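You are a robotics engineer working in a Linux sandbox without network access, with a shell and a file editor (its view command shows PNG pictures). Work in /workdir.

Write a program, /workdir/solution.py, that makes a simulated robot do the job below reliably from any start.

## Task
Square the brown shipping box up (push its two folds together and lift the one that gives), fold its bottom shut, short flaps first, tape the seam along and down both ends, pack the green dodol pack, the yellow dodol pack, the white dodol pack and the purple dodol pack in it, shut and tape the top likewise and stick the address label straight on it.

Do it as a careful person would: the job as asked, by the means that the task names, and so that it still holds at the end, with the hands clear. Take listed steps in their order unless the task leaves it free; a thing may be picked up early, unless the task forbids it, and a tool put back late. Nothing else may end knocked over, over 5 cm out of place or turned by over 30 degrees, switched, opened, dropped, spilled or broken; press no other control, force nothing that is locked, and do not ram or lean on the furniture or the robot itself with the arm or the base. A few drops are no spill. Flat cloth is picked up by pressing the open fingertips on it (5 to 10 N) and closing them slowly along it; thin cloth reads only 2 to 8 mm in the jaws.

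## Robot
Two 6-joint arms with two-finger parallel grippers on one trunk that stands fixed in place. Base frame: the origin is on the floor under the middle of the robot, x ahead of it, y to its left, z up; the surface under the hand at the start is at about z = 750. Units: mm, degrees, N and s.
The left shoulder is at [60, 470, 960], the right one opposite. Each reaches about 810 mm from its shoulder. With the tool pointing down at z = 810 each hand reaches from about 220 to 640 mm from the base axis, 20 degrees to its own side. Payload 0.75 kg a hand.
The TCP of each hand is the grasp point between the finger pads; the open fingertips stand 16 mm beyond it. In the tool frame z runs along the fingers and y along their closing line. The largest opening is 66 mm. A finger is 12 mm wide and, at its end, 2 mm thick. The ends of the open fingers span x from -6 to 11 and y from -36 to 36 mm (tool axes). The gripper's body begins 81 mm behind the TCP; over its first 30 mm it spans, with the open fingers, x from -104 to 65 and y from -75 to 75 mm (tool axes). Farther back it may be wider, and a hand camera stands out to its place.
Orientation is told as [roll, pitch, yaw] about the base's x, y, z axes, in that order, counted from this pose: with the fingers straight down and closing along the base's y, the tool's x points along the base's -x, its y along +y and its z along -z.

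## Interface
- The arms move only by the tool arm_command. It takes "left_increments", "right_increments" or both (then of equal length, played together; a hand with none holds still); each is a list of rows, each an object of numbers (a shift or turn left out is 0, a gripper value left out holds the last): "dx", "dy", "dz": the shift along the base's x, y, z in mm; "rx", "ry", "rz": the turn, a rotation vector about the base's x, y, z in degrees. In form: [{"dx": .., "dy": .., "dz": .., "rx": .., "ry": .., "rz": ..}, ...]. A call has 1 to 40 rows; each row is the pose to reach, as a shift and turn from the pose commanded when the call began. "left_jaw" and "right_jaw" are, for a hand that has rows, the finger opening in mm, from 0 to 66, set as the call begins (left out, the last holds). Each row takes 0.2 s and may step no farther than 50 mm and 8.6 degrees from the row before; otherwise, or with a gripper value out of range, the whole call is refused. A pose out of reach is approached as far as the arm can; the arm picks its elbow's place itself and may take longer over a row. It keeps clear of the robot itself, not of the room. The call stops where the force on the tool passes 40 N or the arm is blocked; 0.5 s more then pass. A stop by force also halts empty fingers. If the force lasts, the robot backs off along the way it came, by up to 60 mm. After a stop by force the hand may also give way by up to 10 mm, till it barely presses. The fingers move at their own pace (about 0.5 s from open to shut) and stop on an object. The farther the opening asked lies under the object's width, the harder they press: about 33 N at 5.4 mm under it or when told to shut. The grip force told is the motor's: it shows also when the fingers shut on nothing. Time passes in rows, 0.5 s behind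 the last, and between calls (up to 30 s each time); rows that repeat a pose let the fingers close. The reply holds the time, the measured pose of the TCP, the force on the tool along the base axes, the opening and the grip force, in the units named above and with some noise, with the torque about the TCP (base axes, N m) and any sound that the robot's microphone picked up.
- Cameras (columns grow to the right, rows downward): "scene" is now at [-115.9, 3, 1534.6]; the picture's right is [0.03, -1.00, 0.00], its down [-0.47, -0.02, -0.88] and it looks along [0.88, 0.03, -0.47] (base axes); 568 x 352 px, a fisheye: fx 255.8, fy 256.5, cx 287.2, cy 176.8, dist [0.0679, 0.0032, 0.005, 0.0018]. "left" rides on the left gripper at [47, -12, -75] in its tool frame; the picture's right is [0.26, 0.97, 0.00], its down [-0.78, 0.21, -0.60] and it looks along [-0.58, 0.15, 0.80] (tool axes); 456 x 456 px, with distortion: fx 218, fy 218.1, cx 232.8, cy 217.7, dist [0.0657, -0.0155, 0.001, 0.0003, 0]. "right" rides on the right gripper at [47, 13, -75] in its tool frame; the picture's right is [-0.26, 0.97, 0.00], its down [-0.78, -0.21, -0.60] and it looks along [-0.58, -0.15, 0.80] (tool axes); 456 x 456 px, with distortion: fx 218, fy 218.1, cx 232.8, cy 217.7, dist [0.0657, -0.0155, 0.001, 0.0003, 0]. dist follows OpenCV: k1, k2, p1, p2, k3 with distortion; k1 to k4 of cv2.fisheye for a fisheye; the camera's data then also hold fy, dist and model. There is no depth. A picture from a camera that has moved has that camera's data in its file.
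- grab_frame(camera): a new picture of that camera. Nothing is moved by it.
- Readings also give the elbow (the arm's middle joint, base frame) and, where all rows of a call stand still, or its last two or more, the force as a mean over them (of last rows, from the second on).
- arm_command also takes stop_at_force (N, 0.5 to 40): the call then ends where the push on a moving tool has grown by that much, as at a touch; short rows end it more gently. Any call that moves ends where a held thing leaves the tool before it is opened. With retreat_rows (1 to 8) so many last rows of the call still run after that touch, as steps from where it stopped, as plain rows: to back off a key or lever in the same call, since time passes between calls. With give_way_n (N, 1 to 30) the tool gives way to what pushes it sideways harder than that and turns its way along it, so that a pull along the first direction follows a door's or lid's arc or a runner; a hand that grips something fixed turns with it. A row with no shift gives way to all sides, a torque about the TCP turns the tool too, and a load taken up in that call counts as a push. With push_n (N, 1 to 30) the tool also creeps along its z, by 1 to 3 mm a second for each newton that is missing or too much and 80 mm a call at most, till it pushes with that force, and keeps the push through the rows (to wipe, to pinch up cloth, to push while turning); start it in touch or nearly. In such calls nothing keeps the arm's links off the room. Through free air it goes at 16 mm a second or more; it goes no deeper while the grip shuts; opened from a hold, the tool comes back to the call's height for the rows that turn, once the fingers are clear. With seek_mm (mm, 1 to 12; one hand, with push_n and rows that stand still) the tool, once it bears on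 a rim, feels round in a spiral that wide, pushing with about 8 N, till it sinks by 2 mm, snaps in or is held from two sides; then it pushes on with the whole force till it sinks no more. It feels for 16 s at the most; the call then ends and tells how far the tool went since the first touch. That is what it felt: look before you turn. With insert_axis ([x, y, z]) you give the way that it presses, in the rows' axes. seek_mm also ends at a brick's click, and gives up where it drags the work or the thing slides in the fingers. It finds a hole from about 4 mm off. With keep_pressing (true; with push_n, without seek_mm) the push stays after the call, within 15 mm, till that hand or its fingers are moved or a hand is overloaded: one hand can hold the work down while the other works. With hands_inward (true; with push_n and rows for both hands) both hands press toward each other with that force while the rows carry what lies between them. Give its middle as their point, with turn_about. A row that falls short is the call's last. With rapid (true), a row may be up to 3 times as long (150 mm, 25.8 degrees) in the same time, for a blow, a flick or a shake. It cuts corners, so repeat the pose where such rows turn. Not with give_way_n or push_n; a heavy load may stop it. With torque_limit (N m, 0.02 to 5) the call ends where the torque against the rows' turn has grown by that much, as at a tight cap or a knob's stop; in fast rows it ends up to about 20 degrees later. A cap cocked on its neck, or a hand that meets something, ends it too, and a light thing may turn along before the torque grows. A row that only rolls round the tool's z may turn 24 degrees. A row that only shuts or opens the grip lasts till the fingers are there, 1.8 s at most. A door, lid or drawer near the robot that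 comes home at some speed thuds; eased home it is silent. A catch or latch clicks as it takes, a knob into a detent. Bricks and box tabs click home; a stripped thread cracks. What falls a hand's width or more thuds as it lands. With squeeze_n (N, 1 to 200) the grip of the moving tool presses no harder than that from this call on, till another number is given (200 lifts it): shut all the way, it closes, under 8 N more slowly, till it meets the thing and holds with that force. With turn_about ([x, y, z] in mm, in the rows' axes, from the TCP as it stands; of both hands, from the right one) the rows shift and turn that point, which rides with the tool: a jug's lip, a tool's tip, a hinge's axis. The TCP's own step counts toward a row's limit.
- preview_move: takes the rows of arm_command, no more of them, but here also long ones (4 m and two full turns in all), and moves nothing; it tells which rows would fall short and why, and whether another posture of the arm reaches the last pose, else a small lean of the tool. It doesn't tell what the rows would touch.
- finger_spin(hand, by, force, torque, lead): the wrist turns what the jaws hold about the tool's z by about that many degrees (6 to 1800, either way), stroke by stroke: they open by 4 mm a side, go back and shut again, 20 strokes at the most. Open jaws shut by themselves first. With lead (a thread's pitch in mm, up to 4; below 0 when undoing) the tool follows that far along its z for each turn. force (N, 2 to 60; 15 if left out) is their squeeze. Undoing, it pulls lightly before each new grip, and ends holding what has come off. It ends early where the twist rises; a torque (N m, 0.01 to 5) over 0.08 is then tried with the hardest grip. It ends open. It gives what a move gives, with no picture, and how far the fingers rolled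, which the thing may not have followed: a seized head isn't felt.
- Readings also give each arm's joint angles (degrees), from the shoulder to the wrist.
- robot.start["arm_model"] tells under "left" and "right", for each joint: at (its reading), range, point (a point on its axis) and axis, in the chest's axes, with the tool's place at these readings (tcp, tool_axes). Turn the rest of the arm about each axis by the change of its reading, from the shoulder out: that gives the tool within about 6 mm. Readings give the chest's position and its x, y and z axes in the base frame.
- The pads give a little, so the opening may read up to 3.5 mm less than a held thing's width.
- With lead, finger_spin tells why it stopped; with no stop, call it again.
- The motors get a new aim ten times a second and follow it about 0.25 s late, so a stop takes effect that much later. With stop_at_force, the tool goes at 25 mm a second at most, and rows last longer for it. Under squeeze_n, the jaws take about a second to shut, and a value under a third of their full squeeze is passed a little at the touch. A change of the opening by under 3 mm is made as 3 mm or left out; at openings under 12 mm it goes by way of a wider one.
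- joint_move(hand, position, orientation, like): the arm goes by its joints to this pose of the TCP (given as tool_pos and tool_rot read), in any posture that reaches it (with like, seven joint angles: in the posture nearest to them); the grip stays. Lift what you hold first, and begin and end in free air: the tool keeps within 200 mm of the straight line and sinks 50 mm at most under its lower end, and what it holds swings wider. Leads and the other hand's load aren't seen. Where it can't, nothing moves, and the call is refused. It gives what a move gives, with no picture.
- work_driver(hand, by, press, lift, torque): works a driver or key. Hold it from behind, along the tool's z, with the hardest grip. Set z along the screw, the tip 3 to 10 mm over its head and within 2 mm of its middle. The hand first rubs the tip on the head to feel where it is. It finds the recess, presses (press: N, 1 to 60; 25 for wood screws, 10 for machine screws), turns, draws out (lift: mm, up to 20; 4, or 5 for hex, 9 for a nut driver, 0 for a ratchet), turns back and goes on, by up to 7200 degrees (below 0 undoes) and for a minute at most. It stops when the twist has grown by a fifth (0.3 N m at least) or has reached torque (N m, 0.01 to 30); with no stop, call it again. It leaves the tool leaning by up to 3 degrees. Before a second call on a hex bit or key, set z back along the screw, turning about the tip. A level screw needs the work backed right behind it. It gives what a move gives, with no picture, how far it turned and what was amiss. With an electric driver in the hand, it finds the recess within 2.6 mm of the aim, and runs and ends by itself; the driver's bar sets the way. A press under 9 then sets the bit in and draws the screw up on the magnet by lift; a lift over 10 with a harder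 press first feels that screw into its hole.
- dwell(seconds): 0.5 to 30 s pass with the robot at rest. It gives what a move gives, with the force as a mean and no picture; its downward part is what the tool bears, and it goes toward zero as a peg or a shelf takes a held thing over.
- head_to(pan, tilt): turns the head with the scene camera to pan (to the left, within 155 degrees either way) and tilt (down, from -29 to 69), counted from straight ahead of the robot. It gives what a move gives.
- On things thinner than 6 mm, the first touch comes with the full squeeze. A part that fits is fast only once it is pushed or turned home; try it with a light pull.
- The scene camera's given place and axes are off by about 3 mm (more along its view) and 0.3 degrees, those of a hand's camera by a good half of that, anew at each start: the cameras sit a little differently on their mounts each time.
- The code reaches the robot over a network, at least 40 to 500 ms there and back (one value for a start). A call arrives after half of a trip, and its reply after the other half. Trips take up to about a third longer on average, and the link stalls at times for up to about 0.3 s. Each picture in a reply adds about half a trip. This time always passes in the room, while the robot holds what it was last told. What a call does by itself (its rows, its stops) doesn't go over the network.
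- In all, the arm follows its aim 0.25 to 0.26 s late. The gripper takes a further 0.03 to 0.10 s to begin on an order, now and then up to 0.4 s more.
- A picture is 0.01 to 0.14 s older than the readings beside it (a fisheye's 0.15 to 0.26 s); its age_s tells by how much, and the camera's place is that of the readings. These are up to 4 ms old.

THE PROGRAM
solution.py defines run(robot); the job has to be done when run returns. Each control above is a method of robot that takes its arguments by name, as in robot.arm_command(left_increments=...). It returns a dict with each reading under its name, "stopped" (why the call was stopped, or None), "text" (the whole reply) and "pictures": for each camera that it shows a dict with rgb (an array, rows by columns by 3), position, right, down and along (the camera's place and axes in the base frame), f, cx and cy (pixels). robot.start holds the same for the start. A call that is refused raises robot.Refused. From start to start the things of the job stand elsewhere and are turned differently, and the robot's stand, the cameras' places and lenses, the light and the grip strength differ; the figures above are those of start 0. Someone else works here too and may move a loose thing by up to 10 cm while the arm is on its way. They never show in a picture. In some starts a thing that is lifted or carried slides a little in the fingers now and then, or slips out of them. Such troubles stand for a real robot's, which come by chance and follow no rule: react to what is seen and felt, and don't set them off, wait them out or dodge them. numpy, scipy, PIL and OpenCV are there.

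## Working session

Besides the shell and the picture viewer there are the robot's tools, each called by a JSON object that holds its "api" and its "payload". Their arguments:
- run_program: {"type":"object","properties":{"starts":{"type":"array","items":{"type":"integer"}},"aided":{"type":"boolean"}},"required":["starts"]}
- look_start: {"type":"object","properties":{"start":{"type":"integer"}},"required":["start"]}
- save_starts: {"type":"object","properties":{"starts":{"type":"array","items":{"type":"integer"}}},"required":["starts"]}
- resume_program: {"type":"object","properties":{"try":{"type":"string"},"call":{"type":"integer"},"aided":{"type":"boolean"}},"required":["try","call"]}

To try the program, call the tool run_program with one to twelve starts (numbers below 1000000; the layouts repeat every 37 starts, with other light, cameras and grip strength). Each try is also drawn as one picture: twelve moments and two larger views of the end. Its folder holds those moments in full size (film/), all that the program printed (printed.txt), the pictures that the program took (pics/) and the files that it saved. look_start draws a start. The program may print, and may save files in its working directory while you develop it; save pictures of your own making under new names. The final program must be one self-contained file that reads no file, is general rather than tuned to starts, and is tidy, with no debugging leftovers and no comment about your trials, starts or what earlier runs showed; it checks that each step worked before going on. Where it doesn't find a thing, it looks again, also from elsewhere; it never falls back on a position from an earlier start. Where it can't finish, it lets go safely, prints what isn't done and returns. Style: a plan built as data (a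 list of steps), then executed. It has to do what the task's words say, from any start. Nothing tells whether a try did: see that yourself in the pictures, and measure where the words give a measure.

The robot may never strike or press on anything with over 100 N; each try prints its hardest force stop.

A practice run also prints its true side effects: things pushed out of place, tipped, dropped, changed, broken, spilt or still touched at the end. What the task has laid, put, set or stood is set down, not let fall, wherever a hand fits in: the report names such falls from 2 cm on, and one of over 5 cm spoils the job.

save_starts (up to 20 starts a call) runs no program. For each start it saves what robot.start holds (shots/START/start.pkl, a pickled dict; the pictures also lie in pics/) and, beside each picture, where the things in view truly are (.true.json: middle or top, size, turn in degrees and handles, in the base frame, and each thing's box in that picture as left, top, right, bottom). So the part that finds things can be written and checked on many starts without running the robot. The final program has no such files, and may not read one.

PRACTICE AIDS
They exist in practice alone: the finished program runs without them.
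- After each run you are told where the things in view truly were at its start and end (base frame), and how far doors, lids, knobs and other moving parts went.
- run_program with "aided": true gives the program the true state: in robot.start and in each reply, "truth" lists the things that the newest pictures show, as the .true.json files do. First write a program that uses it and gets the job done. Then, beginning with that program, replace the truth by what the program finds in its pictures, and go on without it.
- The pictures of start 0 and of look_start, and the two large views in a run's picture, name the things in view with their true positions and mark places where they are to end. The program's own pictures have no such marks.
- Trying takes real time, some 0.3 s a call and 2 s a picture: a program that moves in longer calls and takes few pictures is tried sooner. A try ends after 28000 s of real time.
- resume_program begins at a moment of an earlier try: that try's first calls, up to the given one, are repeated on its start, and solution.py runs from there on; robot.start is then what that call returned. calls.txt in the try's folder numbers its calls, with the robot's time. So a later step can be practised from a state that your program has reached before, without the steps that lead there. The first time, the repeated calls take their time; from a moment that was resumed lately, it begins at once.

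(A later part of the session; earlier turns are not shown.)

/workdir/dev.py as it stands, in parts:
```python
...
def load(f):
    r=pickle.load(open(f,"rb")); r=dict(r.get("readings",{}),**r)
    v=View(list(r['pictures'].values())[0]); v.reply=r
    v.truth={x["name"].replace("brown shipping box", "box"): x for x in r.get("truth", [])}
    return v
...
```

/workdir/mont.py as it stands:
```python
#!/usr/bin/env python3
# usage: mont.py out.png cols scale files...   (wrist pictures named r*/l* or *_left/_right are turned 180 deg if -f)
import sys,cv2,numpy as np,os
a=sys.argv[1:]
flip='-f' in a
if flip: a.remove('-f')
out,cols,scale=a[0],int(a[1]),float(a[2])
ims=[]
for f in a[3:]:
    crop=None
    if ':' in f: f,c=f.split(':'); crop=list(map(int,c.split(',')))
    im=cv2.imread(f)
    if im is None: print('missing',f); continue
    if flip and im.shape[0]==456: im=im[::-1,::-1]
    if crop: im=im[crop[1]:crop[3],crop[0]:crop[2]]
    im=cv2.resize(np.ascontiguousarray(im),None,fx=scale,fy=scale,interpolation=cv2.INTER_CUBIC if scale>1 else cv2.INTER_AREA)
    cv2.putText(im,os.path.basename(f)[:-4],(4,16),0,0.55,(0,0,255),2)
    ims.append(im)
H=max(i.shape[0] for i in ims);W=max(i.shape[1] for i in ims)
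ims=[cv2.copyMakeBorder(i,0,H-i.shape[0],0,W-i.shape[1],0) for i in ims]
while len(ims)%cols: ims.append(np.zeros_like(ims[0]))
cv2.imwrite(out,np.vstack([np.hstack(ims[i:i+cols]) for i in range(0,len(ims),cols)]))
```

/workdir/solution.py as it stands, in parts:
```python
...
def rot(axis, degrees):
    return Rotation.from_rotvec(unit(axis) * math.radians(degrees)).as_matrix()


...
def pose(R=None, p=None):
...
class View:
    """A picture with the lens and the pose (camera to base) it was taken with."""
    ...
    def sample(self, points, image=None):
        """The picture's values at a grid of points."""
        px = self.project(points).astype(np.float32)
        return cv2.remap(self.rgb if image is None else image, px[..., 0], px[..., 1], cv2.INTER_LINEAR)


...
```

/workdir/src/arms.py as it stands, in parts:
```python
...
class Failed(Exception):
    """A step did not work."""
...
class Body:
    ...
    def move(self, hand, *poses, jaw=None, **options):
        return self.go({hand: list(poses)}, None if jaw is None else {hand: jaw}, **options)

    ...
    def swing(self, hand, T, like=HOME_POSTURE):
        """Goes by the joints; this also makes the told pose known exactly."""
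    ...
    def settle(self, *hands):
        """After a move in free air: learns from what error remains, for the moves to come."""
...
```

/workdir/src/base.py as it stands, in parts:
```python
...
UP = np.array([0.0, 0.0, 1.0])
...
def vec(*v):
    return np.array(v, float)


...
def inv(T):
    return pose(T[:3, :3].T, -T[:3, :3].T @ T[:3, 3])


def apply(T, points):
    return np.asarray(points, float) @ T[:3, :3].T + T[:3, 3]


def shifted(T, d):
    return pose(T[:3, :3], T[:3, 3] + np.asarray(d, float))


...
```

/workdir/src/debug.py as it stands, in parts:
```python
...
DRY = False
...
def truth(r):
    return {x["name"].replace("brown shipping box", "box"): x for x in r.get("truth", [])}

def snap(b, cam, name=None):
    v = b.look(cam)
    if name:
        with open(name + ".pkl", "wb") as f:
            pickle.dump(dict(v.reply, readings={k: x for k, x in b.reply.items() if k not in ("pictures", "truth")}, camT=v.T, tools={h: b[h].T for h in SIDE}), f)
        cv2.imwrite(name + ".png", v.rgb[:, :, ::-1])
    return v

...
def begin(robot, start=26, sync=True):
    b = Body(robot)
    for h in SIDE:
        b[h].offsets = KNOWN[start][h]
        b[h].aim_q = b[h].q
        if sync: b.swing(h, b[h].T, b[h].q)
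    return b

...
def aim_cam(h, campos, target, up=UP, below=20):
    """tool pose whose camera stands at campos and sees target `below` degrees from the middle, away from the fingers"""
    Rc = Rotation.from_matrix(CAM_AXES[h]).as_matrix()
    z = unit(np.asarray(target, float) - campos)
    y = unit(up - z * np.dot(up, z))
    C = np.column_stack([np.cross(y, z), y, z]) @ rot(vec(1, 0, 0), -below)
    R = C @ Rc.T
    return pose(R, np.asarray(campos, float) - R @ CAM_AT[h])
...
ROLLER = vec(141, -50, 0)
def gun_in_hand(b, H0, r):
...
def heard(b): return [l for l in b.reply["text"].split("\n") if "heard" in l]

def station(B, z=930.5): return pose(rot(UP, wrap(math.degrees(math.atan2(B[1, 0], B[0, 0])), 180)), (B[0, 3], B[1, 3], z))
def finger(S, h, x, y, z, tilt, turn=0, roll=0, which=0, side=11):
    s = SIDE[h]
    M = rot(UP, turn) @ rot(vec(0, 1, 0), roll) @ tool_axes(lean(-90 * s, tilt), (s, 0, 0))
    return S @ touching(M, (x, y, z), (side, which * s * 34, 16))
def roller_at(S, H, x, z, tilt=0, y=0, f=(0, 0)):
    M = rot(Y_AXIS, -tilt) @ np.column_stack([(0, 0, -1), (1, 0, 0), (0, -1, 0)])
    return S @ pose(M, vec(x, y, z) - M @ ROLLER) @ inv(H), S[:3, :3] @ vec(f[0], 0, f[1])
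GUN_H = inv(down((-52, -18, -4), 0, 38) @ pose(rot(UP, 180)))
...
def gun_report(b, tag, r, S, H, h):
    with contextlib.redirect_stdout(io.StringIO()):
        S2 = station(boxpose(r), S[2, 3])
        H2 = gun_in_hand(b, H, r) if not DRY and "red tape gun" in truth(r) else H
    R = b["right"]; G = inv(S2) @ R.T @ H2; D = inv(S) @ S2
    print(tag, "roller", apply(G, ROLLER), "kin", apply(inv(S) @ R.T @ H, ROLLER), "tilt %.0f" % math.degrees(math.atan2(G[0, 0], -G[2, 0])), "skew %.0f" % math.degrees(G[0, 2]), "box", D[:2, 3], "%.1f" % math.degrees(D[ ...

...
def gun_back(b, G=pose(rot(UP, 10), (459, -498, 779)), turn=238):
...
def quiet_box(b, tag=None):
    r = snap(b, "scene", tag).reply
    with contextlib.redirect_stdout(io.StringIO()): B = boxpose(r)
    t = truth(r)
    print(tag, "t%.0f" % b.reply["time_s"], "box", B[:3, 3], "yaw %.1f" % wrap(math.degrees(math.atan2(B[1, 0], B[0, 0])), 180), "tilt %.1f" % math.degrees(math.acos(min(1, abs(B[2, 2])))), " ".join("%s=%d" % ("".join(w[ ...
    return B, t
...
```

View /workdir/v/a.png

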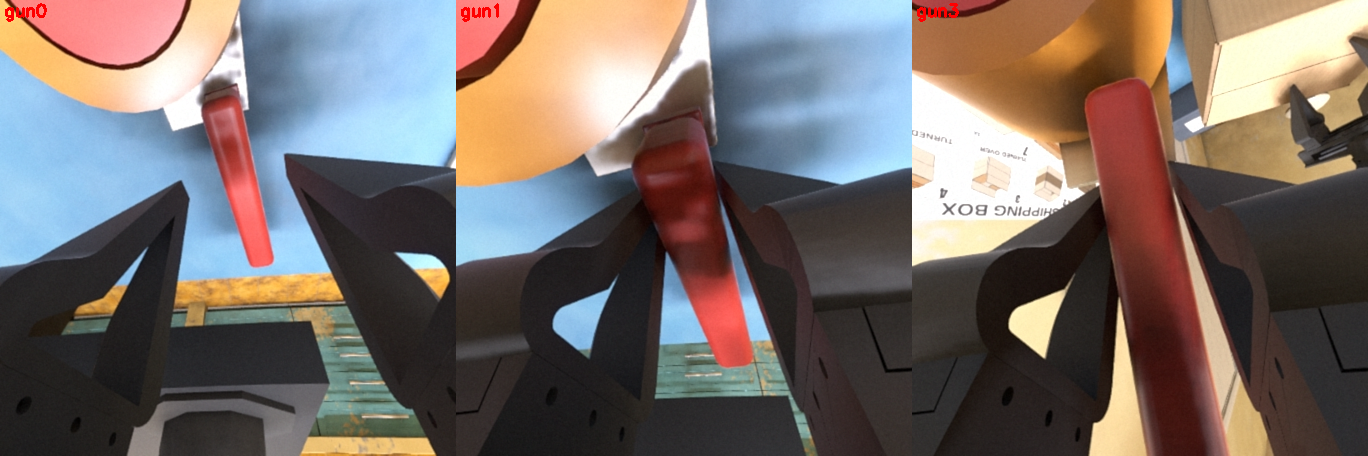

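View /workdir/v/b.png

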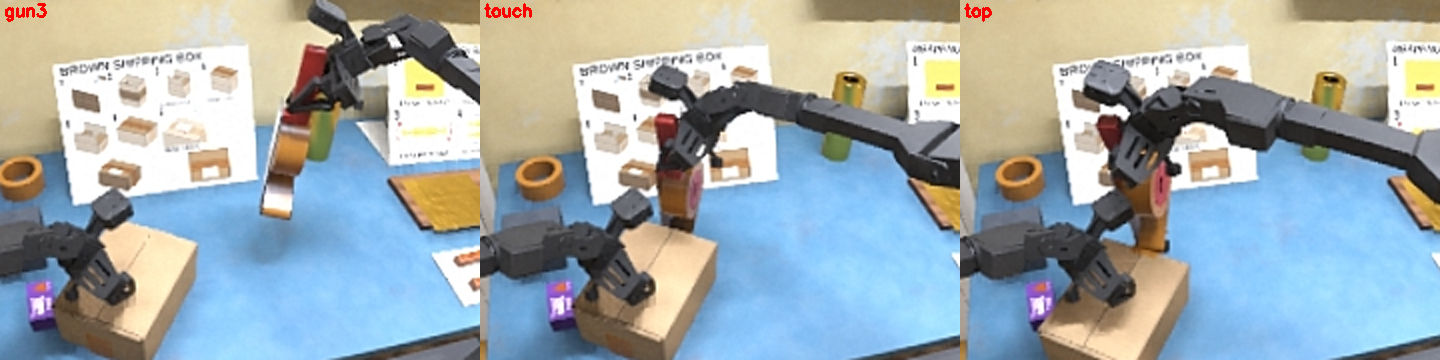

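```bash
cd /workdir; grep -v "box \[" runs/032_start26/printed.txt | cut -c1-200 | head -24; echo; grep "in hand" runs/031_start26/printed.txt; echo;  cut -c1-200 runs/035_start26/printed.txt
```

```text
box at [400.2 -54.9 879. ] x [0.92, -0.39, -0.0] z [0.0, 0.0, -1.0] n 9 err 1.4
in hand [-2.1  9.5 -1.4 -1.  -0.1  0.9] 0.4
in hand [ 0.1  0.   1.9  1.2 -0.  -0. ] 0.3
touch roller [106.2  12.8 -56.4] F [14.9 13.3 -2.2] []
in hand [ 1.3  0.5  0.8  0.4  0.9 -5.5] 1.6
up roller [103.8  14.7  -8.7] F [ -6.2 -14.4 -13.2] ['heard: rip']
in hand [ 1.6  0.8  0.8  1.1  1.  -6.1] 1.8
edge roller [106.3  -0.8   6.5] F [ 7.7  7.  -1.5] ['heard: rip']
in hand [-1.6  1.6  1.3  0.5  0.6 -3.7] 1.1
top roller [29.6  1.8 11.8] F [ 7.  12.9  5.4] ['heard: rip, rip']
in hand [-0.1  1.  -0.   1.7 -0.2 -0. ] 0.2
top2 roller [-109.1    0.5    8.5] F [ 7.4 -9.9 -3.9] ['heard: rip']
in hand [ 0.  -1.2  1.7 -0.7  0.2 -0.6] 0.2
edge2 roller [-103.     2.2    4.5] F [-6.8  0.8  7.7] []
in hand [-0.1 -1.   1.8 -1.4 -0.2  0.5] 0.2
wall roller [-97.2  -2.  -57.1] F [-1.3  1.8 -0.1] []
in hand [ 3.6 -1.8  1.2 -0.9 -1.1  2.2] 0.7
t40 roller [-97.8  -4.4 -59. ] F [-3.2  9.8 -5.5] []
in hand [ 3.6 -1.2  1.6 -0.5 -1.   2. ] 0.7
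t30 roller [-97.6  -4.2 -60.7] F [-3.   9.  -5.8] []
in hand [ 1.9 -1.1  1.2 -0.5 -0.8  2. ] 0.6
t20 roller [-105.7   -2.8  -58.1] F [-3.2  8.2 -3.8] []
in hand [ 0.6 -0.7  1.2  0.1 -1.   1. ] 0.7
away roller [-169.3  -58.6   26. ] F [-0.4  2.3 -8.6] ['heard: snap']

in hand [-0.9  6.7  2.4  1.  -0.1  0.8] 0.2
in hand [-2.   7.6  3.1  0.4 -0.   0.6] 0.2
in hand [-2.2  9.7 -1.4 -0.3 -0.1  1.1] 0.4

box at [397.9 -54.6 879. ] x [0.92, -0.39, -0.0] z [-0.0, -0.0, -1.0] n 8 err 0.3
 box [430.0, 21.0, 879.0] yaw 157.0 tilt 90 bbf=90 fbf=90 rbf=94 bw=89 rw=90 rtf=0 btf=1
in hand [-2.1 10.8  0.5  2.  -0.3  0.8] 0.2
free roller [-83.4  -0.1   9.9] kin [-81.2  -0.5   7.2] tilt 50 skew -0 box [0. 0.] -0.0 ['heard: rip'] dq [ 0.2 -0.4 -0.8 -0.3  0.   0.9]
box at [398.  -54.6 879. ] x [0.92, -0.39, -0.0] z [-0.0, -0.0, -1.0] n 6 err 0.3
top2 roller [-120.5   -1.2    2.6] kin [-118.2   -1.5    0.8] tilt 51 skew -0 box [-0. -0.] 0.0 [] dq [ 0.1 -0.6 -0.8 -1.   0.2 -0.1]
edge2 roller [-132.2   -1.5   -7.2] kin [-129.1   -0.4   -7.8] tilt 54 skew -0 box [-0. -0.] 0.0 [] dq [ 0.2 -0.3 -0.5 -1.3  0.6 -0.8]
touch roller [-127.2   -1.7  -14.6] kin [-121.7   -1.5  -13.7] tilt 54 skew -1 box [-0. -0.] 0.0 ['heard: rip'] dq [-0.6 -1.1 -0.1 -1.5  0.2 -1.6]
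wall roller [-126.3   -1.   -31.2] kin [-121.6   -1.6  -30.4] tilt 54 skew -0 box [-0. -0.] 0.0 [] dq [-0.5 -0.4 -0.1 -1.7  0.2 -1.3]
wall2 roller [-126.2    0.5  -51.9] kin [-117.4   -0.2  -47.1] tilt 52 skew -2 box [-0. -0.] 0.0 ['heard: rip'] dq [-1.  -0.5  0.1 -1.6  0.5 -1.9]
wall3 roller [-125.1   -2.   -78.2] kin [-107.4   -2.   -64.8] tilt 48 skew -4 box [-0. -0.] 0.0 [] dq [-1.  -0.3 -0.3 -1.4  0.6 -2.7]
t40 roller [-133.4    0.5  -68.8] kin [-114.7   -1.1  -60.3] tilt 35 skew -3 box [-0. -0.] 0.0 [] dq [-0.8 -2.7 -0.1 -0.5  0.  -1.7]
t30 roller [-145.2    2.   -64.4] kin [-124.1   -0.2  -58.4] tilt 24 skew -3 box [-0. -0.] 0.0 [] dq [-1.1 -2.2 -0.2 -0.4  0.  -2.4]
away roller [-184.8 -153.7   14.4] kin [-176.2 -163.1   14.9] tilt 18 skew 0 box [-0. -0.] 0.0 [] dq [-0.2 -1.8 -0.4 -0.1 -0.  -1.1]
```

```bash
cd /workdir
tail -22 runs/053_start26/calls.txt | head -12; cat > exp/e44.py <<'E'

def run(robot):
    b = begin(robot, sync=False)
    R, L = b["right"], b["left"]
    R.load = (0.4, vec(50, 0, 45))
    r = snap(b, "scene", "s0").reply
    S = station(quiet_box(b, "held")[0], 851.5)
    H = gun_in_hand(b, GUN_H, r); snap(b, "right", "inhand")
    R.tip = apply(H, ROLLER)
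    b.swing("right", R.T, R.q)
    at = lambda *a, **k: roller_at(S, H, *a, **k)
    def step(tag, *poses, **kw):
        if b.move("right", *poses, **dict(dict(step=6, turn=3, hold=2), **kw)): raise Failed("stop")
        h = heard(b); r = snap(b, "scene", tag).reply
        if not DRY: gun_report(b, tag, r, S, H, h)
    b.move("right", at(150, 40, 0, -130), at(150, -20, 0, 0), at(145, -58), turn=5); b.settle("right")
    r = snap(b, "scene").reply
    if not DRY: H = gun_in_hand(b, H, r)
    step("touch", at(130, -58), at(123.5, -58), at(123.5, -58, f=(-3, 0)))
    step("up", at(123.5, -8, f=(-3, 0)))
    step("edge", at(123.5, 0, f=(-2, 0)), at(122, 8, f=(-1, 0)), at(118, 15), at(108, 15))
    step("down", at(108, 10), at(108, 10, f=(0, -5)))
    step("top", at(100, 10, 3, f=(0, -7)), at(35, 10, 10, f=(0, -7)))
    L.tip = vec(11, 0, 16)
    b.swing("left", finger(S, "left", -11, 31, 3, 35, 62, 0, 1), L.q)
    b.move("left", finger(S, "left", -11, 31, 15, 35, 62, 0, 1), finger(S, "left", 10, 90, 40, 50, 30), step=12)
    step("free", at(-30, 10, 30, f=(0, -6)), at(-80, 10, 50, f=(0, -6)))
    S = station(quiet_box(b, "mid")[0], 851.5)
    hold = lambda z: finger(S, "left", 45, 8, z, 50, 25)
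    b.move("left", hold(25), hold(0), (hold(0), -16 * UP), step=8)
    step("edge2", at(-112, 10, 52, f=(0, -6)), at(-118, 8, 52, f=(0, -4)), at(-127, 0, 54, f=(0, -1)), at(-127, -5, 55))
    step("wall", at(-123.5, -6, 55), at(-123.5, -8, 55, f=(2, 0)), at(-123.5, -25, 55, f=(3, 0)), at(-123.5, -42, 55, f=(4, 0)), at(-123.5, -58, 55, f=(4, 0)))
    step("t40", at(-124, -58, 40, f=(3, 0)), at(-128, -58, 30, f=(3, 0)))
    step("away", at(-150, -58, 30), at(-160, 20, 20, -30), at(-160, 60, 20, -160), step=15)
    b.move("left", hold(30), shifted(hold(100), (-30, 130, 0)))
    gun_back(b)
    quiet_box(b, "end")
    T = aim_cam("right", apply(S, (190, -40, 80)), apply(S, (113, 0, -30)), up=S[:3, 0] * -1 + UP, below=-10)
    b.swing("right", shifted(T, (0, -50, 100))); b.move("right", T); snap(b, "right", "far")
    b.move("right", shifted(T, (0, -150, 150)))
E
./mk.sh src/base.py src/cam.py src/boxmodel.py src/arms.py src/clear.py src/debug.py exp/e44.py; python3 dry.py runs/053_start26/gun3.pkl | grep -v "box \[" | cut -c1-170
```

```text
386 1027.5 s grab_frame
387 1029.6 s arm_command
388 1031.0 s arm_command
389 1035.0 s arm_command
390 1037.6 s arm_command
391 1046.5 s arm_command
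392 1047.7 s arm_command
393 1048.1 s grab_frame
394 1051.1 s arm_command
395 1053.8 s arm_command
396 1054.1 s grab_frame
397 1057.2 s arm_command
built
in hand [-9.4 12.7 -1.7 -1.7 -0.2  0.8] 0.3
dry ok, t 1136.7000000000003
```

{"api": "resume_program", "payload": {"try": "053_start26", "call": 393, "aided": true}}

```text
start 26: the program ran to its end; ended at 1153 s after 44 calls; force stops 0; side effects: none; picture: runs/054_start26/film.png
truly, at the start (base frame, mm): brown shipping box middle [440.0, -97.0, 752.0], turned -90.0 degrees; green dodol pack middle [346.0, 207.0, 768.0], turned -170.0 degrees; brown shipping box inside top [398.0, -97.0, 833.0], turned -90.0 degrees; yellow dodol pack middle [330.0, 98.0, 768.0], turned 0.0 degrees; white dodol pack middle [467.0, 196.0, 768.0], turned -100.0 degrees; purple dodol pack middle [448.0, 98.0, 768.0], turned 6.0 degrees; address label middle [563.0, 158.0, 825.0], turned -90.0 degrees; brown shipping box left bottom flap middle [355.0, -67.0, 758.0], turned to 0.0 degrees (shut 90.0, open 0.0); brown shipping box front bottom flap middle [351.0, -97.0, 752.0], turned to 0.0 degrees (shut 90.0, open 0.0); brown shipping box left wall middle [440.0, -67.0, 758.0], turned to 2.0 degrees (shut 90.0, open 0.0); brown shipping box back bottom flap middle [351.0, -257.0, 761.0], turned to 0.0 degrees (shut 90.0, open 0.0); brown shipping box back wall middle [440.0, -257.0, 761.0], turned to 178.0 degrees (shut 90.0, open 0.0); brown shipping box left top flap middle [525.0, -67.0, 758.0], turned to 0.0 degrees (shut 90.0, open 0.0); brown shipping box front top flap middle [529.0, -97.0, 752.0], turned to 0.0 degrees (shut 90.0, open 0.0); brown shipping box back top flap middle [529.0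, -257.0, 761.0], turned to 0.0 degrees (shut 90.0, open 0.0); label feeder middle [601.0, 158.0, 787.0], turned -90.0 degrees
truly, at the end (base frame, mm): brown shipping box middle [376.0, -116.0, 800.0], turned 144.0 degrees; purple dodol pack middle [449.0, 111.0, 768.0], turned 2.0 degrees; address label middle [563.0, 158.0, 825.0], turned -90.0 degrees; brown shipping box back top flap middle [447.0, -15.0, 850.0], turned to 87.4 degrees (shut 90.0, open 0.0); brown shipping box right top flap middle [365.0, -7.0, 844.0], turned to 89.6 degrees (shut 90.0, open 0.0); brown shipping box back wall middle [470.0, 18.0, 800.0], turned to 90.6 degrees (shut 90.0, open 0.0); brown shipping box front top flap middle [400.0, -83.0, 850.0], turned to 86.9 degrees (shut 90.0, open 0.0); brown shipping box right wall middle [332.0, 16.0, 800.0], turned to 89.4 degrees (shut 90.0, open 0.0); brown shipping box left top flap middle [481.0, -91.0, 844.0], turned to 89.5 degrees (shut 90.0, open 0.0); brown shipping box left wall middle [514.0, -114.0, 800.0], turned to 89.4 degrees (shut 90.0, open 0.0); label feeder middle [601.0, 158.0, 787.0], turned -90.0 degrees; red tape gun middle [461.0, -504.0, 779.0], turned 10.0 degrees; shipping box leaflet middle [819.0, -177.0, 883.0], turned -90.0 degrees; gold foil roll middle [800.0, -567.0, 855.0], turned 90.0 degrees; spare tape roll middle [820.0, 148.0, 774.0], turned 90.0 degrees
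truly, parts that move: brown shipping box left bottom flap turns from 90 (shut) to 0 (open) degrees: 0 at the start, 0 to 0 on the way, 0 at the end; brown shipping box front bottom flap turns from 90 (shut) to 0 (open) degrees: 0 at the start, 0 to 0 on the way, 0 at the end; brown shipping box left wall turns from 90 (shut) to 0 (open) degrees: 2 at the start, 2 to 89.4 on the way, 89.4 at the end; brown shipping box back bottom flap turns from 90 (shut) to 0 (open) degrees: 0 at the start, 0 to 0 on the way, 0 at the end; brown shipping box back wall turns from 90 (shut) to 0 (open) degrees: 178 at the start, 90.6 to 178 on the way, 90.6 at the end; brown shipping box left top flap turns from 90 (shut) to 0 (open) degrees: 0 at the start, 0 to 90 on the way, 89.5 at the end; brown shipping box front top flap turns from 90 (shut) to 0 (open) degrees: 0 at the start, 0 to 90.3 on the way, 86.9 at the end; brown shipping box back top flap turns from 90 (shut) to 0 (open) degrees: 0 at the start, 0 to 90.3 on the way, 87.4 at the end
held t1048 box [424.  -48.9 800. ] yaw -35.3 tilt 0.0 btf=87 ftf=87 ltf=89 rtf=89
in hand [-9.1 13.7 -2.  -1.5 -0.2  0.8] 0.3
in hand [ 0.2  0.5  2.3  2.5 -0.1 -0.2] 0.3
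touch roller [123.8   0.4 -59.1] kin [119.   -0.7 -60.1] tilt 2 skew 2 box [ 0.  -0.1] -0.0 ['heard: rip'] dq [ 1.  -3.4 -0.1  1.3 -0.3  1.1]
up roller [124.5   2.6  -8. ] kin [117.8   2.8  -8.6] tilt 3 skew 3 box [ 0.  -0.1] -0.0 ['heard: snap, rip'] dq [ 0.8 -3.6 -1.   0.6 -0.1  2.4]
edge roller [112.4  -1.4  14.5] kin [108.4  -1.1  13.3] tilt 1 skew 0 box [ 0.  -0.1] -0.0 [] dq [ 0.1 -3.6  0.3  0.5 -0.8 -0.3]
down roller [117.5  -1.2  10.3] kin [111.9  -0.8   9.8] tilt 2 skew 1 box [ 0.  -0.1] -0.0 [] dq [ 0.  -2.5 -0.1  0.6 -0.2  0. ]
top roller [58.1 -7.9 14.9] kin [38.5  0.4 12.3] tilt 16 skew 4 box [-0.8 -0.6] -0.0 ['heard: rip, rip'] dq [ 0.1 -2.   0.1  0.4 -0.3  0.2]
free roller [-73.6  -5.3  13.8] kin [-81.7  -2.    4.4] tilt 53 skew 1 box [-0.8 -0.6] -0.0 [] dq [ 0.2 -0.5 -1.  -0.7  0.2  0.2]
mid t1088 box [423. -49. 800.] yaw -35.4 tilt 0.0 btf=87 ftf=86 ltf=89 rtf=89
edge2 roller [-129.8   -4.3   -5.1] kin [-128.2    0.1   -5.9] tilt 55 skew 1 box [0. 0.] -0.0 ['heard: snap, rip'] dq [ 0.1 -0.7 -1.1 -1.5  0.4 -0.4]
wall roller [-126.5   -4.8  -73.6] kin [-113.3    0.8  -62.1] tilt 49 skew -4 box [0. 0.] -0.0 [] dq [-0.9 -0.8  0.2 -1.9  0.1 -1.9]
t40 roller [-141.8   -2.6  -58.5] kin [-122.9    3.5  -52.9] tilt 24 skew -3 box [0. 0.] -0.0 [] dq [-1.  -2.8  0.2 -0.9  0.2 -1.4]
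away roller [-179.  -162.    56.5] kin [-160.5 -159.8   58.1] tilt 15 skew -3 box [0. 0.] -0.0 ['heard: snap'] dq [ 0.4 -2.3 -0.2 -1.2  0.5 -0.1]
end t1143 box [423. -49. 800.] yaw -35.4 tilt 0.0 btf=87 ftf=86 ltf=89 rtf=89
```

```bash
cd /workdir; python3 mont.py v/a.png 3 1 -f runs/054_start26/far.png runs/054_start26/inhand.png; python3 mont.py v/b.png 4 2.5 runs/054_start26/up.png:200,70,340,210 runs/054_start26/down.png:200,70,340,210 runs/054_start26/top.png:200,70,340,210 runs/054_start26/end.png:200,70,340,210; python3 - <<'E'
import cv2,numpy as np
a=cv2.imread('/workdir/v/a.png');b=cv2.imread('/workdir/v/b.png');w=max(a.shape[1],b.shape[1])
p=lambda x:np.pad(x,((0,0),(0,w-x.shape[1]),(0,0)))
cv2.imwrite('/workdir/v/a.png',np.vstack([p(a),p(b)]))
E
```

```text
(no output)
```

View /workdir/v/a.png

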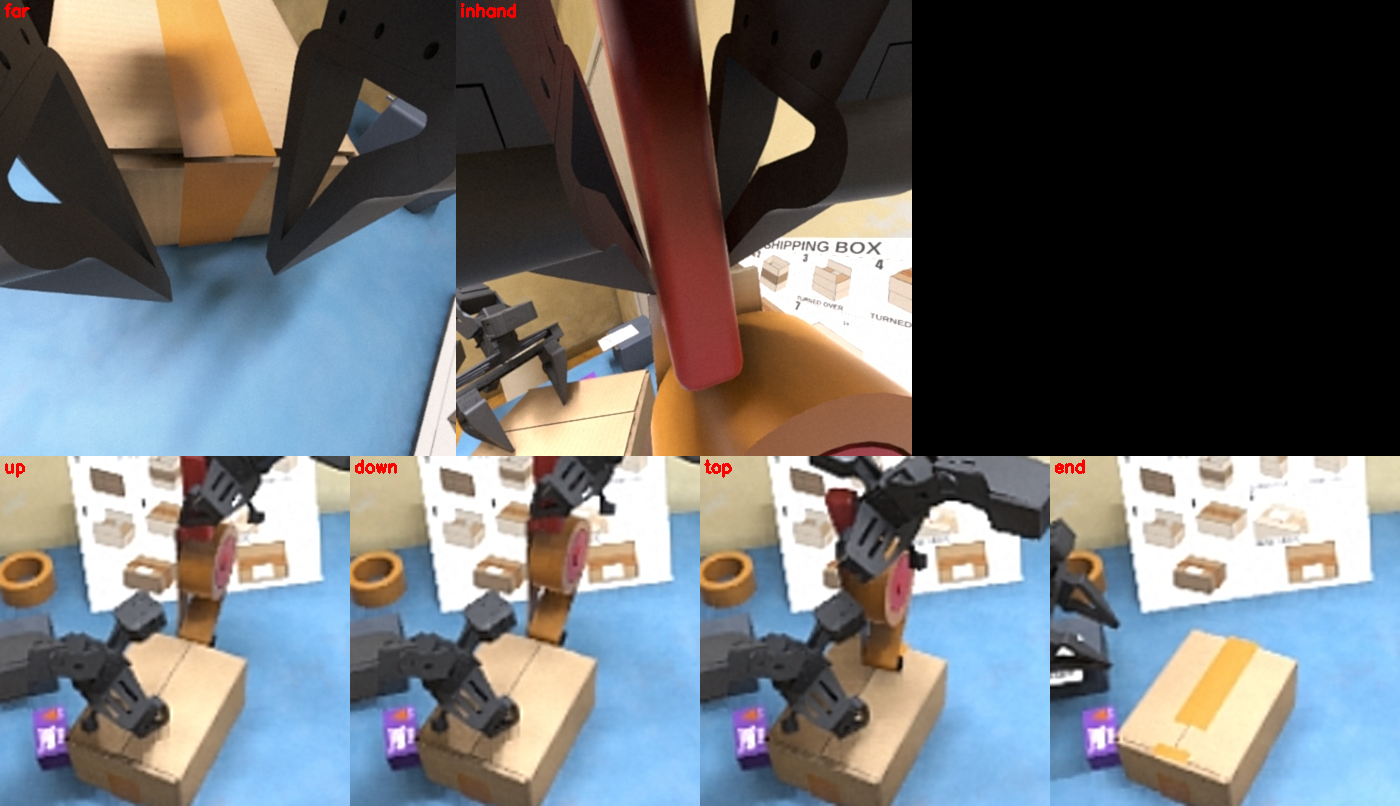

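```bash
cd /workdir; python3 mont.py v/a.png 4 5 runs/054_start26/s0.png:210,150,280,220 runs/054_start26/free.png:210,150,280,220 runs/054_start26/wall.png:210,150,280,220 runs/054_start26/end.png:210,150,280,220; grep -n "heard" -r runs/054_start26/printed.txt | wc -l; ls runs/054_start26/
```

```text
5
away.pkl
away.png
calls.txt
down.pkl
down.png
edge.pkl
edge.png
edge2.pkl
edge2.png
end.pkl
end.png
far.pkl
far.png
film
film.png
free.pkl
free.png
held.pkl
held.png
inhand.pkl
inhand.png
log.pkl
mid.pkl
mid.png
pics
printed.txt
s0.pkl
s0.png
solution.py
t40.pkl
t40.png
top.pkl
top.png
touch.pkl
touch.png
up.pkl
up.png
wall.pkl
wall.png
```

View /workdir/v/a.png

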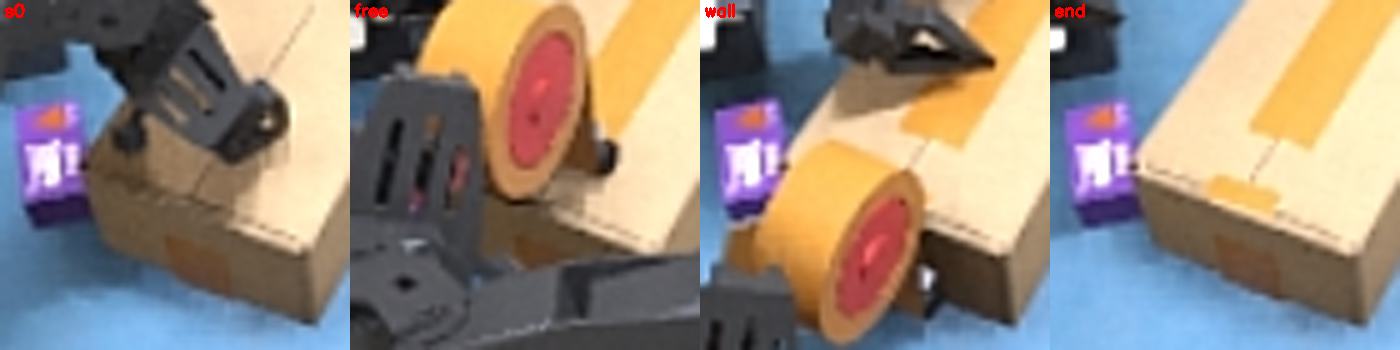

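```bash
cd /workdir; python3 - <<'E'
import pickle,numpy as np
for run,tags in (("032","s2 touch up edge top top2 edge2 wall t40 away"),("035","s0 free top2 edge2 touch wall wall2 wall3 t40 t30 away"),("053","gun3 touch up top free"),("054","s0 touch up edge down top free edge2 wall t40 away")):
    for t in tags.split():
        try: d=pickle.load(open(f"runs/{run}_start26/{t}.pkl","rb"))
        except Exception as e: continue
        r=d["readings"]; print(run,t,r["right_gripper_width"],r["right_finger_force"],r["right_wrist_force"],r["right_torque"],end=" | ")
    print()
E
```

```text
032 s2 21.7 32.4 [20.2, 8.5, 1.0] [-0.15, 0.26, 0.14] | 032 touch 22.6 33.0 [18.9, 6.5, -2.2] [-0.46, -0.9, -0.04] | 032 up 22.9 32.7 [-11.3, -10.9, -13.2] [-0.04, -1.05, -0.08] | 032 edge 22.3 33.0 [9.8, 3.5, -1.5] [0.1, -0.43, 0.01] | 032 top 21.7 33.2 [11.4, 9.2, 5.4] [-0.15, 0.27, 0.05] | 032 top2 21.7 33.3 [3.0, -12.0, -3.9] [-0.05, -0.06, 0.27] | 032 edge2 21.7 33.0 [-6.0, 3.4, 7.7] [-0.14, 0.13, -0.47] | 032 wall 22.3 32.5 [-0.5, 2.2, -0.1] [0.15, 0.08, -0.02] | 032 t40 22.3 33.3 [0.8, 10.3, -5.5] [0.11, 0.07, -0.17] | 032 away 22.0 33.2 [0.5, 2.3, -8.6] [0.01, 0.1, -0.08] | 
035 s0 21.7 33.0 [11.9, 9.9, 6.0] [-0.18, 0.27, 0.11] | 035 free 21.7 33.1 [1.9, -10.8, -2.9] [-0.14, -0.02, 0.2] | 035 top2 21.7 32.6 [2.0, -11.6, -5.8] [0.21, 0.16, 0.3] | 035 edge2 21.7 33.0 [0.3, 2.8, 0.6] [0.14, 0.51, 0.21] | 035 touch 21.7 32.7 [-4.0, 5.9, -0.4] [0.22, 0.62, -0.29] | 035 wall 21.7 33.0 [-3.3, 4.4, 1.5] [0.17, 0.61, -0.25] | 035 wall2 22.0 32.7 [-5.8, 4.1, 1.6] [0.29, 0.86, -0.3] | 035 wall3 23.2 32.9 [-6.2, 4.4, 1.9] [0.38, 0.96, -0.32] | 035 t40 23.2 33.1 [-3.7, 14.3, -2.8] [0.22, 0.21, -0.18] | 035 t30 23.2 33.4 [-4.1, 12.7, -0.1] [0.14, 0.39, -0.17] | 035 away 22.3 32.5 [-2.0, 8.3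, -1.5] [0.33, 0.09, 0.17] | 
053 gun3 21.7 33.3 [6.9, 0.0, 0.5] [-0.04, 0.3, 0.19] | 053 touch 23.2 33.0 [12.3, 1.3, -6.9] [-0.45, -1.28, -0.11] | 053 up 23.2 33.5 [4.1, -4.9, -11.9] [-0.32, -1.1, 0.0] | 053 top 22.9 32.8 [13.4, 9.8, 2.1] [-0.33, -0.25, 0.08] | 053 free 22.3 33.2 [0.5, -17.0, -3.2] [0.11, 0.11, 0.24] | 
054 s0 21.7 32.8 [7.9, 0.5, 0.6] [-0.09, 0.31, 0.19] | 054 touch 21.7 33.0 [7.2, -0.9, -8.8] [-0.21, -0.75, -0.1] | 054 up 21.7 32.8 [3.4, -2.3, -11.2] [-0.12, -0.79, -0.04] | 054 edge 21.7 33.0 [17.3, 9.6, 0.1] [-0.06, 0.32, 0.11] | 054 down 21.7 32.5 [11.7, 5.2, 1.3] [-0.17, 0.06, 0.12] | 054 top 22.3 32.7 [11.8, 9.5, 4.8] [-0.21, 0.14, -0.02] | 054 free 22.0 32.7 [0.4, -16.4, -2.6] [0.11, 0.04, 0.26] | 054 edge2 21.7 32.9 [3.1, -20.4, -4.9] [0.29, 0.44, 0.25] | 054 wall 22.0 32.9 [-3.3, 5.6, 0.1] [0.43, 0.73, -0.27] | 054 t40 22.6 33.5 [-2.3, 15.2, -3.3] [0.34, 0.28, -0.12] | 054 away 22.6 32.7 [1.1, 12.9, -1.1] [0.33, 0.25, 0.24] | 
```

```bash
cd /workdir; cat dev.py | head -50; python3 - <<'E'
import pickle,numpy as np,cv2,runpy
S=runpy.run_path('solution.py'); globals().update(S)
d=pickle.load(open('runs/054_start26/far.pkl','rb')); v=View(d['pictures']['right']); v.T=d['camT']
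St=pose(rot(UP,-35.4),(423,-49,851.5))
y,z=np.meshgrid(np.arange(-50,50,0.25),np.arange(10,-110,-0.25))
a=v.sample(apply(St,np.stack([np.full_like(y,113.5),y,z],-1)))
a=cv2.normalize(a,None,0,400,cv2.NORM_MINMAX)
for k in range(0,110,10): cv2.putText(a,str(-k),(0,int((10+k)*4)),0,0.4,(255,255,255))
y,x=np.meshgrid(np.arange(-50,50,0.25),np.arange(0,120,0.25))
b=v.sample(apply(St,np.stack([x,y,np.full_like(y,2)],-1)))
cv2.imwrite('v/a.png',np.hstack([a,b])[:,:,::-1])
E
```

```text
import pickle, json, os, sys, glob
exec(open('/workdir/src/base.py').read()); exec(open('/workdir/src/cam.py').read())
np.set_printoptions(precision=1, suppress=True, linewidth=200)
def load(f):
    r=pickle.load(open(f,"rb")); r=dict(r.get("readings",{}),**r)
    v=View(list(r['pictures'].values())[0]); v.reply=r
    v.truth={x["name"].replace("brown shipping box", "box"): x for x in r.get("truth", [])}
    return v
def topview(v,z,x0,x1,y0,y1,res=0.5,grid=20,T=None):
    xs=np.arange(x1,x0,-res); ys=np.arange(y1,y0,-res)
    P=np.stack(np.broadcast_arrays(xs[:,None],ys[None,:],z),-1).astype(float)
    if T is not None: P=apply(T,P)
    im=v.sample(P)[:,:,::-1].copy()
    if grid:
        o=im.copy()
        for x in np.arange(np.ceil(x0/grid)*grid,x1,grid):
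            r=int(round((x1-x)/res)); cv2.line(o,(0,r),(im.shape[1],r),(0,255,0),1); cv2.putText(im,'%d'%x,(0,r),0,0.4,(0,255,255),1)
        for y in np.arange(np.ceil(y0/grid)*grid,y1,grid):
            c=int(round((y1-y)/res)); cv2.line(o,(c,0),(c,im.shape[0]),(0,255,0),1); cv2.putText(im,'%d'%y,(c,12),0,0.4,(0,255,255),1)
        im=cv2.addWeighted(im,0.75,o,0.25,0)
    return im
exec(open('/workdir/src/boxmodel.py').read())
def draw_plates(v,plates,im=None,s=2,col=(0,255,0)):
    if im is None: im=cv2.resize(v.rgb[:,:,::-1],None,fx=s,fy=s,interpolation=cv2.INTER_CUBIC)
    M,A,S=plates
    for m,a,z in zip(M,A,S):
        c=[m+a@(z*[i,j,1]) for i,j in((-1,-1),(1,-1),(1,1),(-1,1),(-1,-1))]
        P=np.concatenate([np.linspace(c[i],c[i+1],30) for i in range(4)])
        d=P-v.T[:3,3]; L=np.linalg.norm(d,axis=1)
        vis=hits(plates,v.T[:3,3],d/L[:,None]).min(1)>L-8
        for p in v.project(P[vis]):
            if abs(p).max()<3000: cv2.circle(im,tuple(np.round((p+0.5)*s-0.5).astype(int).tolist()),0 if s<2 else 1,col,-1)
    return im
def flat_box(x,y,yaw):
    R=rot(UP,yaw+90)@np.column_stack([(0,1,0),(0,0,1),(1,0,0)])
    a=math.radians(2)
    return Box(pose(R,vec(x,y,753.5)+R@vec(-80*math.cos(a),80*math.sin(a),0)),2)
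```

View /workdir/v/a.png

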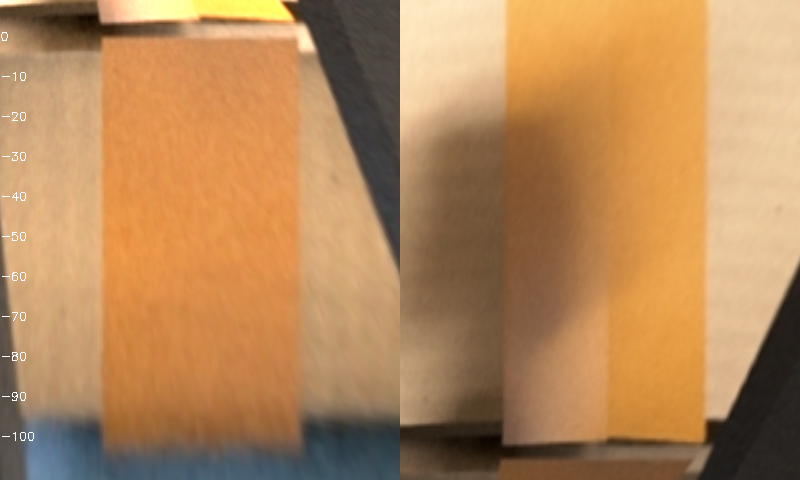

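```bash
cd /workdir
cat > exp/e45.py <<'E'

def run(robot):
    b = begin(robot, sync=False)
    R, L = b["right"], b["left"]
    R.load = (0.4, vec(50, 0, 45))
    r = snap(b, "scene", "s0").reply
    S = station(quiet_box(b, "held")[0], 851.5)
    L.tip = vec(11, 0, 16)
    b.swing("left", (finger(S, "left", -11, 31, 0, 35, 62, 0, 1), -26 * UP), L.q)
    quiet_box(b, "pressed")
    H = gun_in_hand(b, GUN_H, r)
    R.tip = apply(H, ROLLER)
    b.swing("right", R.T, R.q)
    at = lambda *a, **k: roller_at(S, H, *a, **k)
    def measure():
        if DRY or "red tape gun" not in truth(b.reply): return H
        with contextlib.redirect_stdout(io.StringIO()): return gun_in_hand(b, H, b.reply)
    def step(*poses, **kw):
        if b.move("right", *poses, **dict(dict(step=5, turn=3), **kw)): raise Failed("stop")
        G = inv(S) @ R.T @ measure()
        print(apply(G, ROLLER).round().astype(int).tolist(), "t%.0f" % math.degrees(math.atan2(G[0, 0], -G[2, 0])), R.opening, "".join(heard(b))[7:], end=" | ")
    b.move("right", at(150, 40, 0, -130), at(150, -20, 0, 0), at(145, -52), turn=5); b.settle("right")
    snap(b, "scene"); H = measure()
    step(at(130, -52), at(123.5, -52), at(123.5, -52, f=(-3, 0)), hold=2)
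    for z in (-44, -36, -28, -20, -10): step(at(123.5, z, f=(-3, 0)))
    step(at(123.5, -2, f=(-2, 0))); step(at(125, 8), at(122, 20), at(103, 20)); H = measure()
    step(at(103, 10), at(103, 10, f=(0, -8)), hold=2)
    for x in (90, 75, 55, 35): step(at(x, 10, (100 - x) / 6.5, f=(0, -8)))
    print(); snap(b, "scene", "a")
    b.move("left", finger(S, "left", -11, 31, 0, 35, 62, 0, 1), finger(S, "left", -11, 31, 15, 35, 62, 0, 1), finger(S, "left", 10, 90, 40, 50, 30), step=12)
    for x, t in ((10, 18), (-15, 27), (-40, 36)): step(at(x, 10, t, f=(0, -9)))
    H = measure()
    S = station(quiet_box(b, "mid")[0], 851.5)
    for x, t in ((-60, 42), (-80, 46)): step(at(x, 10, t, f=(0, -9)))
    hold = lambda z: finger(S, "left", 45, 8, z, 50, 25)
    b.move("left", hold(25), hold(0), (hold(0), -20 * UP), step=8)
    for x, t in ((-92, 48), (-104, 50), (-113, 52)): step(at(x, 10, t, f=(0, -9)))
    for a, f in ((30, 6), (60, 4), (90, 3)):
        c, s = math.cos(math.radians(a)), math.sin(math.radians(a))
        step(at(-113.5 - 10 * s, 10 * c, 55, f=(f * s, -f * c)), step=3)
    for z in (-8, -16, -26, -36, -46, -56): step(at(-123.5, z, 57, f=(3.5, 0)))
    print(); snap(b, "scene", "b")
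    step(at(-124, -56, 45, f=(3, 0))); step(at(-126, -56, 35, f=(3, 0)))
    step(at(-150, -56, 35)); step(at(-160, 20, 20, -30), at(-160, 60, 20, -160), step=15)
    b.move("left", hold(30), shifted(hold(100), (-30, 130, 0)))
    print(); quiet_box(b, "end")
E
./mk.sh src/base.py src/cam.py src/boxmodel.py src/arms.py src/clear.py src/debug.py exp/e45.py; python3 dry.py runs/053_start26/gun3.pkl | tail -1 | cut -c1-170
```

```text
built
dry ok, t 1128.6999999999985
```

{"api": "resume_program", "payload": {"try": "053_start26", "call": 393, "aided": true}}

```text
start 26: the program ran to its end; ended at 1140 s after 48 calls; force stops 0; side effects: order gun is still touched; picture: runs/055_start26/film.png
truly, at the start (base frame, mm): brown shipping box middle [440.0, -97.0, 752.0], turned -90.0 degrees; green dodol pack middle [346.0, 207.0, 768.0], turned -170.0 degrees; brown shipping box inside top [398.0, -97.0, 833.0], turned -90.0 degrees; yellow dodol pack middle [330.0, 98.0, 768.0], turned 0.0 degrees; white dodol pack middle [467.0, 196.0, 768.0], turned -100.0 degrees; purple dodol pack middle [448.0, 98.0, 768.0], turned 6.0 degrees; address label middle [563.0, 158.0, 825.0], turned -90.0 degrees; brown shipping box left bottom flap middle [355.0, -67.0, 758.0], turned to 0.0 degrees (shut 90.0, open 0.0); brown shipping box front bottom flap middle [351.0, -97.0, 752.0], turned to 0.0 degrees (shut 90.0, open 0.0); brown shipping box left wall middle [440.0, -67.0, 758.0], turned to 2.0 degrees (shut 90.0, open 0.0); brown shipping box back bottom flap middle [351.0, -257.0, 761.0], turned to 0.0 degrees (shut 90.0, open 0.0); brown shipping box back wall middle [440.0, -257.0, 761.0], turned to 178.0 degrees (shut 90.0, open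 0.0); brown shipping box left top flap middle [525.0, -67.0, 758.0], turned to 0.0 degrees (shut 90.0, open 0.0); brown shipping box front top flap middle [529.0, -97.0, 752.0], turned to 0.0 degrees (shut 90.0, open 0.0); brown shipping box back top flap middle [529.0, -257.0, 761.0], turned to 0.0 degrees (shut 90.0, open 0.0); label feeder middle [601.0, 158.0, 787.0], turned -90.0 degrees
truly, at the end (base frame, mm): white dodol pack middle [469.0, -82.0, 811.0], turned 144.0 degrees; purple dodol pack middle [449.0, 111.0, 768.0], turned 2.0 degrees; address label middle [563.0, 158.0, 825.0], turned -90.0 degrees; red tape gun middle [196.0, -85.0, 1057.0], turned -35.0 degrees; brown shipping box back top flap middle [447.0, -15.0, 848.0], turned to 90.3 degrees (shut 90.0, open 0.0); brown shipping box right top flap middle [366.0, -7.0, 844.0], turned to 90.0 degrees (shut 90.0, open 0.0); brown shipping box back wall middle [471.0, 18.0, 800.0], turned to 90.6 degrees (shut 90.0, open 0.0); brown shipping box front top flap middle [401.0, -83.0, 848.0], turned to 90.3 degrees (shut 90.0, open 0.0); brown shipping box right wall middle [333.0, 16.0, 800.0], turned to 89.4 degrees (shut 90.0, open 0.0); label feeder middle [601.0, 158.0, 787.0], turned -90.0 degrees; spare tape roll middle [820.0, 148.0, 774.0], turned 90.0 degrees
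truly, parts that move: brown shipping box left bottom flap turns from 90 (shut) to 0 (open) degrees: 0 at the start, 0 to 0 on the way, 0 at the end; brown shipping box front bottom flap turns from 90 (shut) to 0 (open) degrees: 0 at the start, 0 to 0 on the way, 0 at the end; brown shipping box left wall turns from 90 (shut) to 0 (open) degrees: 2 at the start, 2 to 89.4 on the way, 89.4 at the end; brown shipping box back bottom flap turns from 90 (shut) to 0 (open) degrees: 0 at the start, 0 to 0 on the way, 0 at the end; brown shipping box back wall turns from 90 (shut) to 0 (open) degrees: 178 at the start, 90.6 to 178 on the way, 90.6 at the end; brown shipping box left top flap turns from 90 (shut) to 0 (open) degrees: 0 at the start, 0 to 90 on the way, 90 at the end; brown shipping box front top flap turns from 90 (shut) to 0 (open) degrees: 0 at the start, 0 to 90.3 on the way, 90.3 at the end; brown shipping box back top flap turns from 90 (shut) to 0 (open) degrees: 0 at the start, 0 to 90.3 on the way, 90.3 at the end
held t1048 box [424. -49. 800.] yaw -35.4 tilt 0.0 btf=87 ftf=87 ltf=89 rtf=89
pressed t1051 box [424. -49. 800.] yaw -35.4 tilt 0.0 btf=90 ftf=90 ltf=89 rtf=89
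in hand [-9.1 13.2 -2.2 -1.7 -0.2  0.7] 0.3
[124, -1, -54] t2 21.7 rip | [123, 2, -45] t2 21.7  | [125, 2, -38] t3 21.7  | [125, 1, -29] t3 21.7  | [125, 3, -21] t3 21.7  | [126, 3, -11] t3 21.7 snap, rip | [121, 3, 0] t2 21.7  | [107, -4, 16] t1 21.7  | [98, -1, 11] t-1 21.7 rip | [90, 1, 11] t1 21.7 rip | [75, -1, 11] t4 21.7  | [53, -1, 11] t6 21.7 rip, rip | [34, 0, 11] t9 21.7 rip | 
[10, 1, 11] t18 21.7 rip | [-12, -1, 10] t27 21.7 rip | [-39, 1, 10] t37 21.7 rip, rip | mid t1095 box [424. -49. 800.] yaw -35.4 tilt 0.0 btf=90 ftf=90 ltf=90 rtf=90
[-58, 0, 10] t42 21.7 rip | [-79, -3, 9] t46 21.7 rip | [-91, -2, 9] t48 21.7  | [-100, -3, 10] t51 21.7 rip | [-121, -3, 3] t51 21.7  | [-126, -4, -13] t49 22.0  | [-127, -3, -14] t49 22.0  | [-126, -2, -12] t49 22.0  | [-127, -2, -20] t51 22.0  | [-126, -5, -31] t52 22.0 rip | [-127, -6, -40] t51 22.0  | [-127, -6, -51] t51 22.0  | [-127, -6, -61] t51 22.0  | [-126, -7, -71] t51 22.0  | 
[-128, -6, -65] t40 22.0 snap, rip, snap | [-136, -4, -59] t29 22.0  | [-167, -6, -65] t30 22.0  | [-175, -159, 57] t16 22.0  | 
end t1139 box [423.9 -48.9 800. ] yaw -35.4 tilt 0.0 btf=90 ftf=90 ltf=90 rtf=90
```

```bash
cd /workdir; python3 mont.py v/a.png 3 4 runs/055_start26/a.png:210,110,320,220 runs/055_start26/b.png:210,110,320,220 runs/055_start26/end.png:210,110,320,220
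```

```text
(no output)
```

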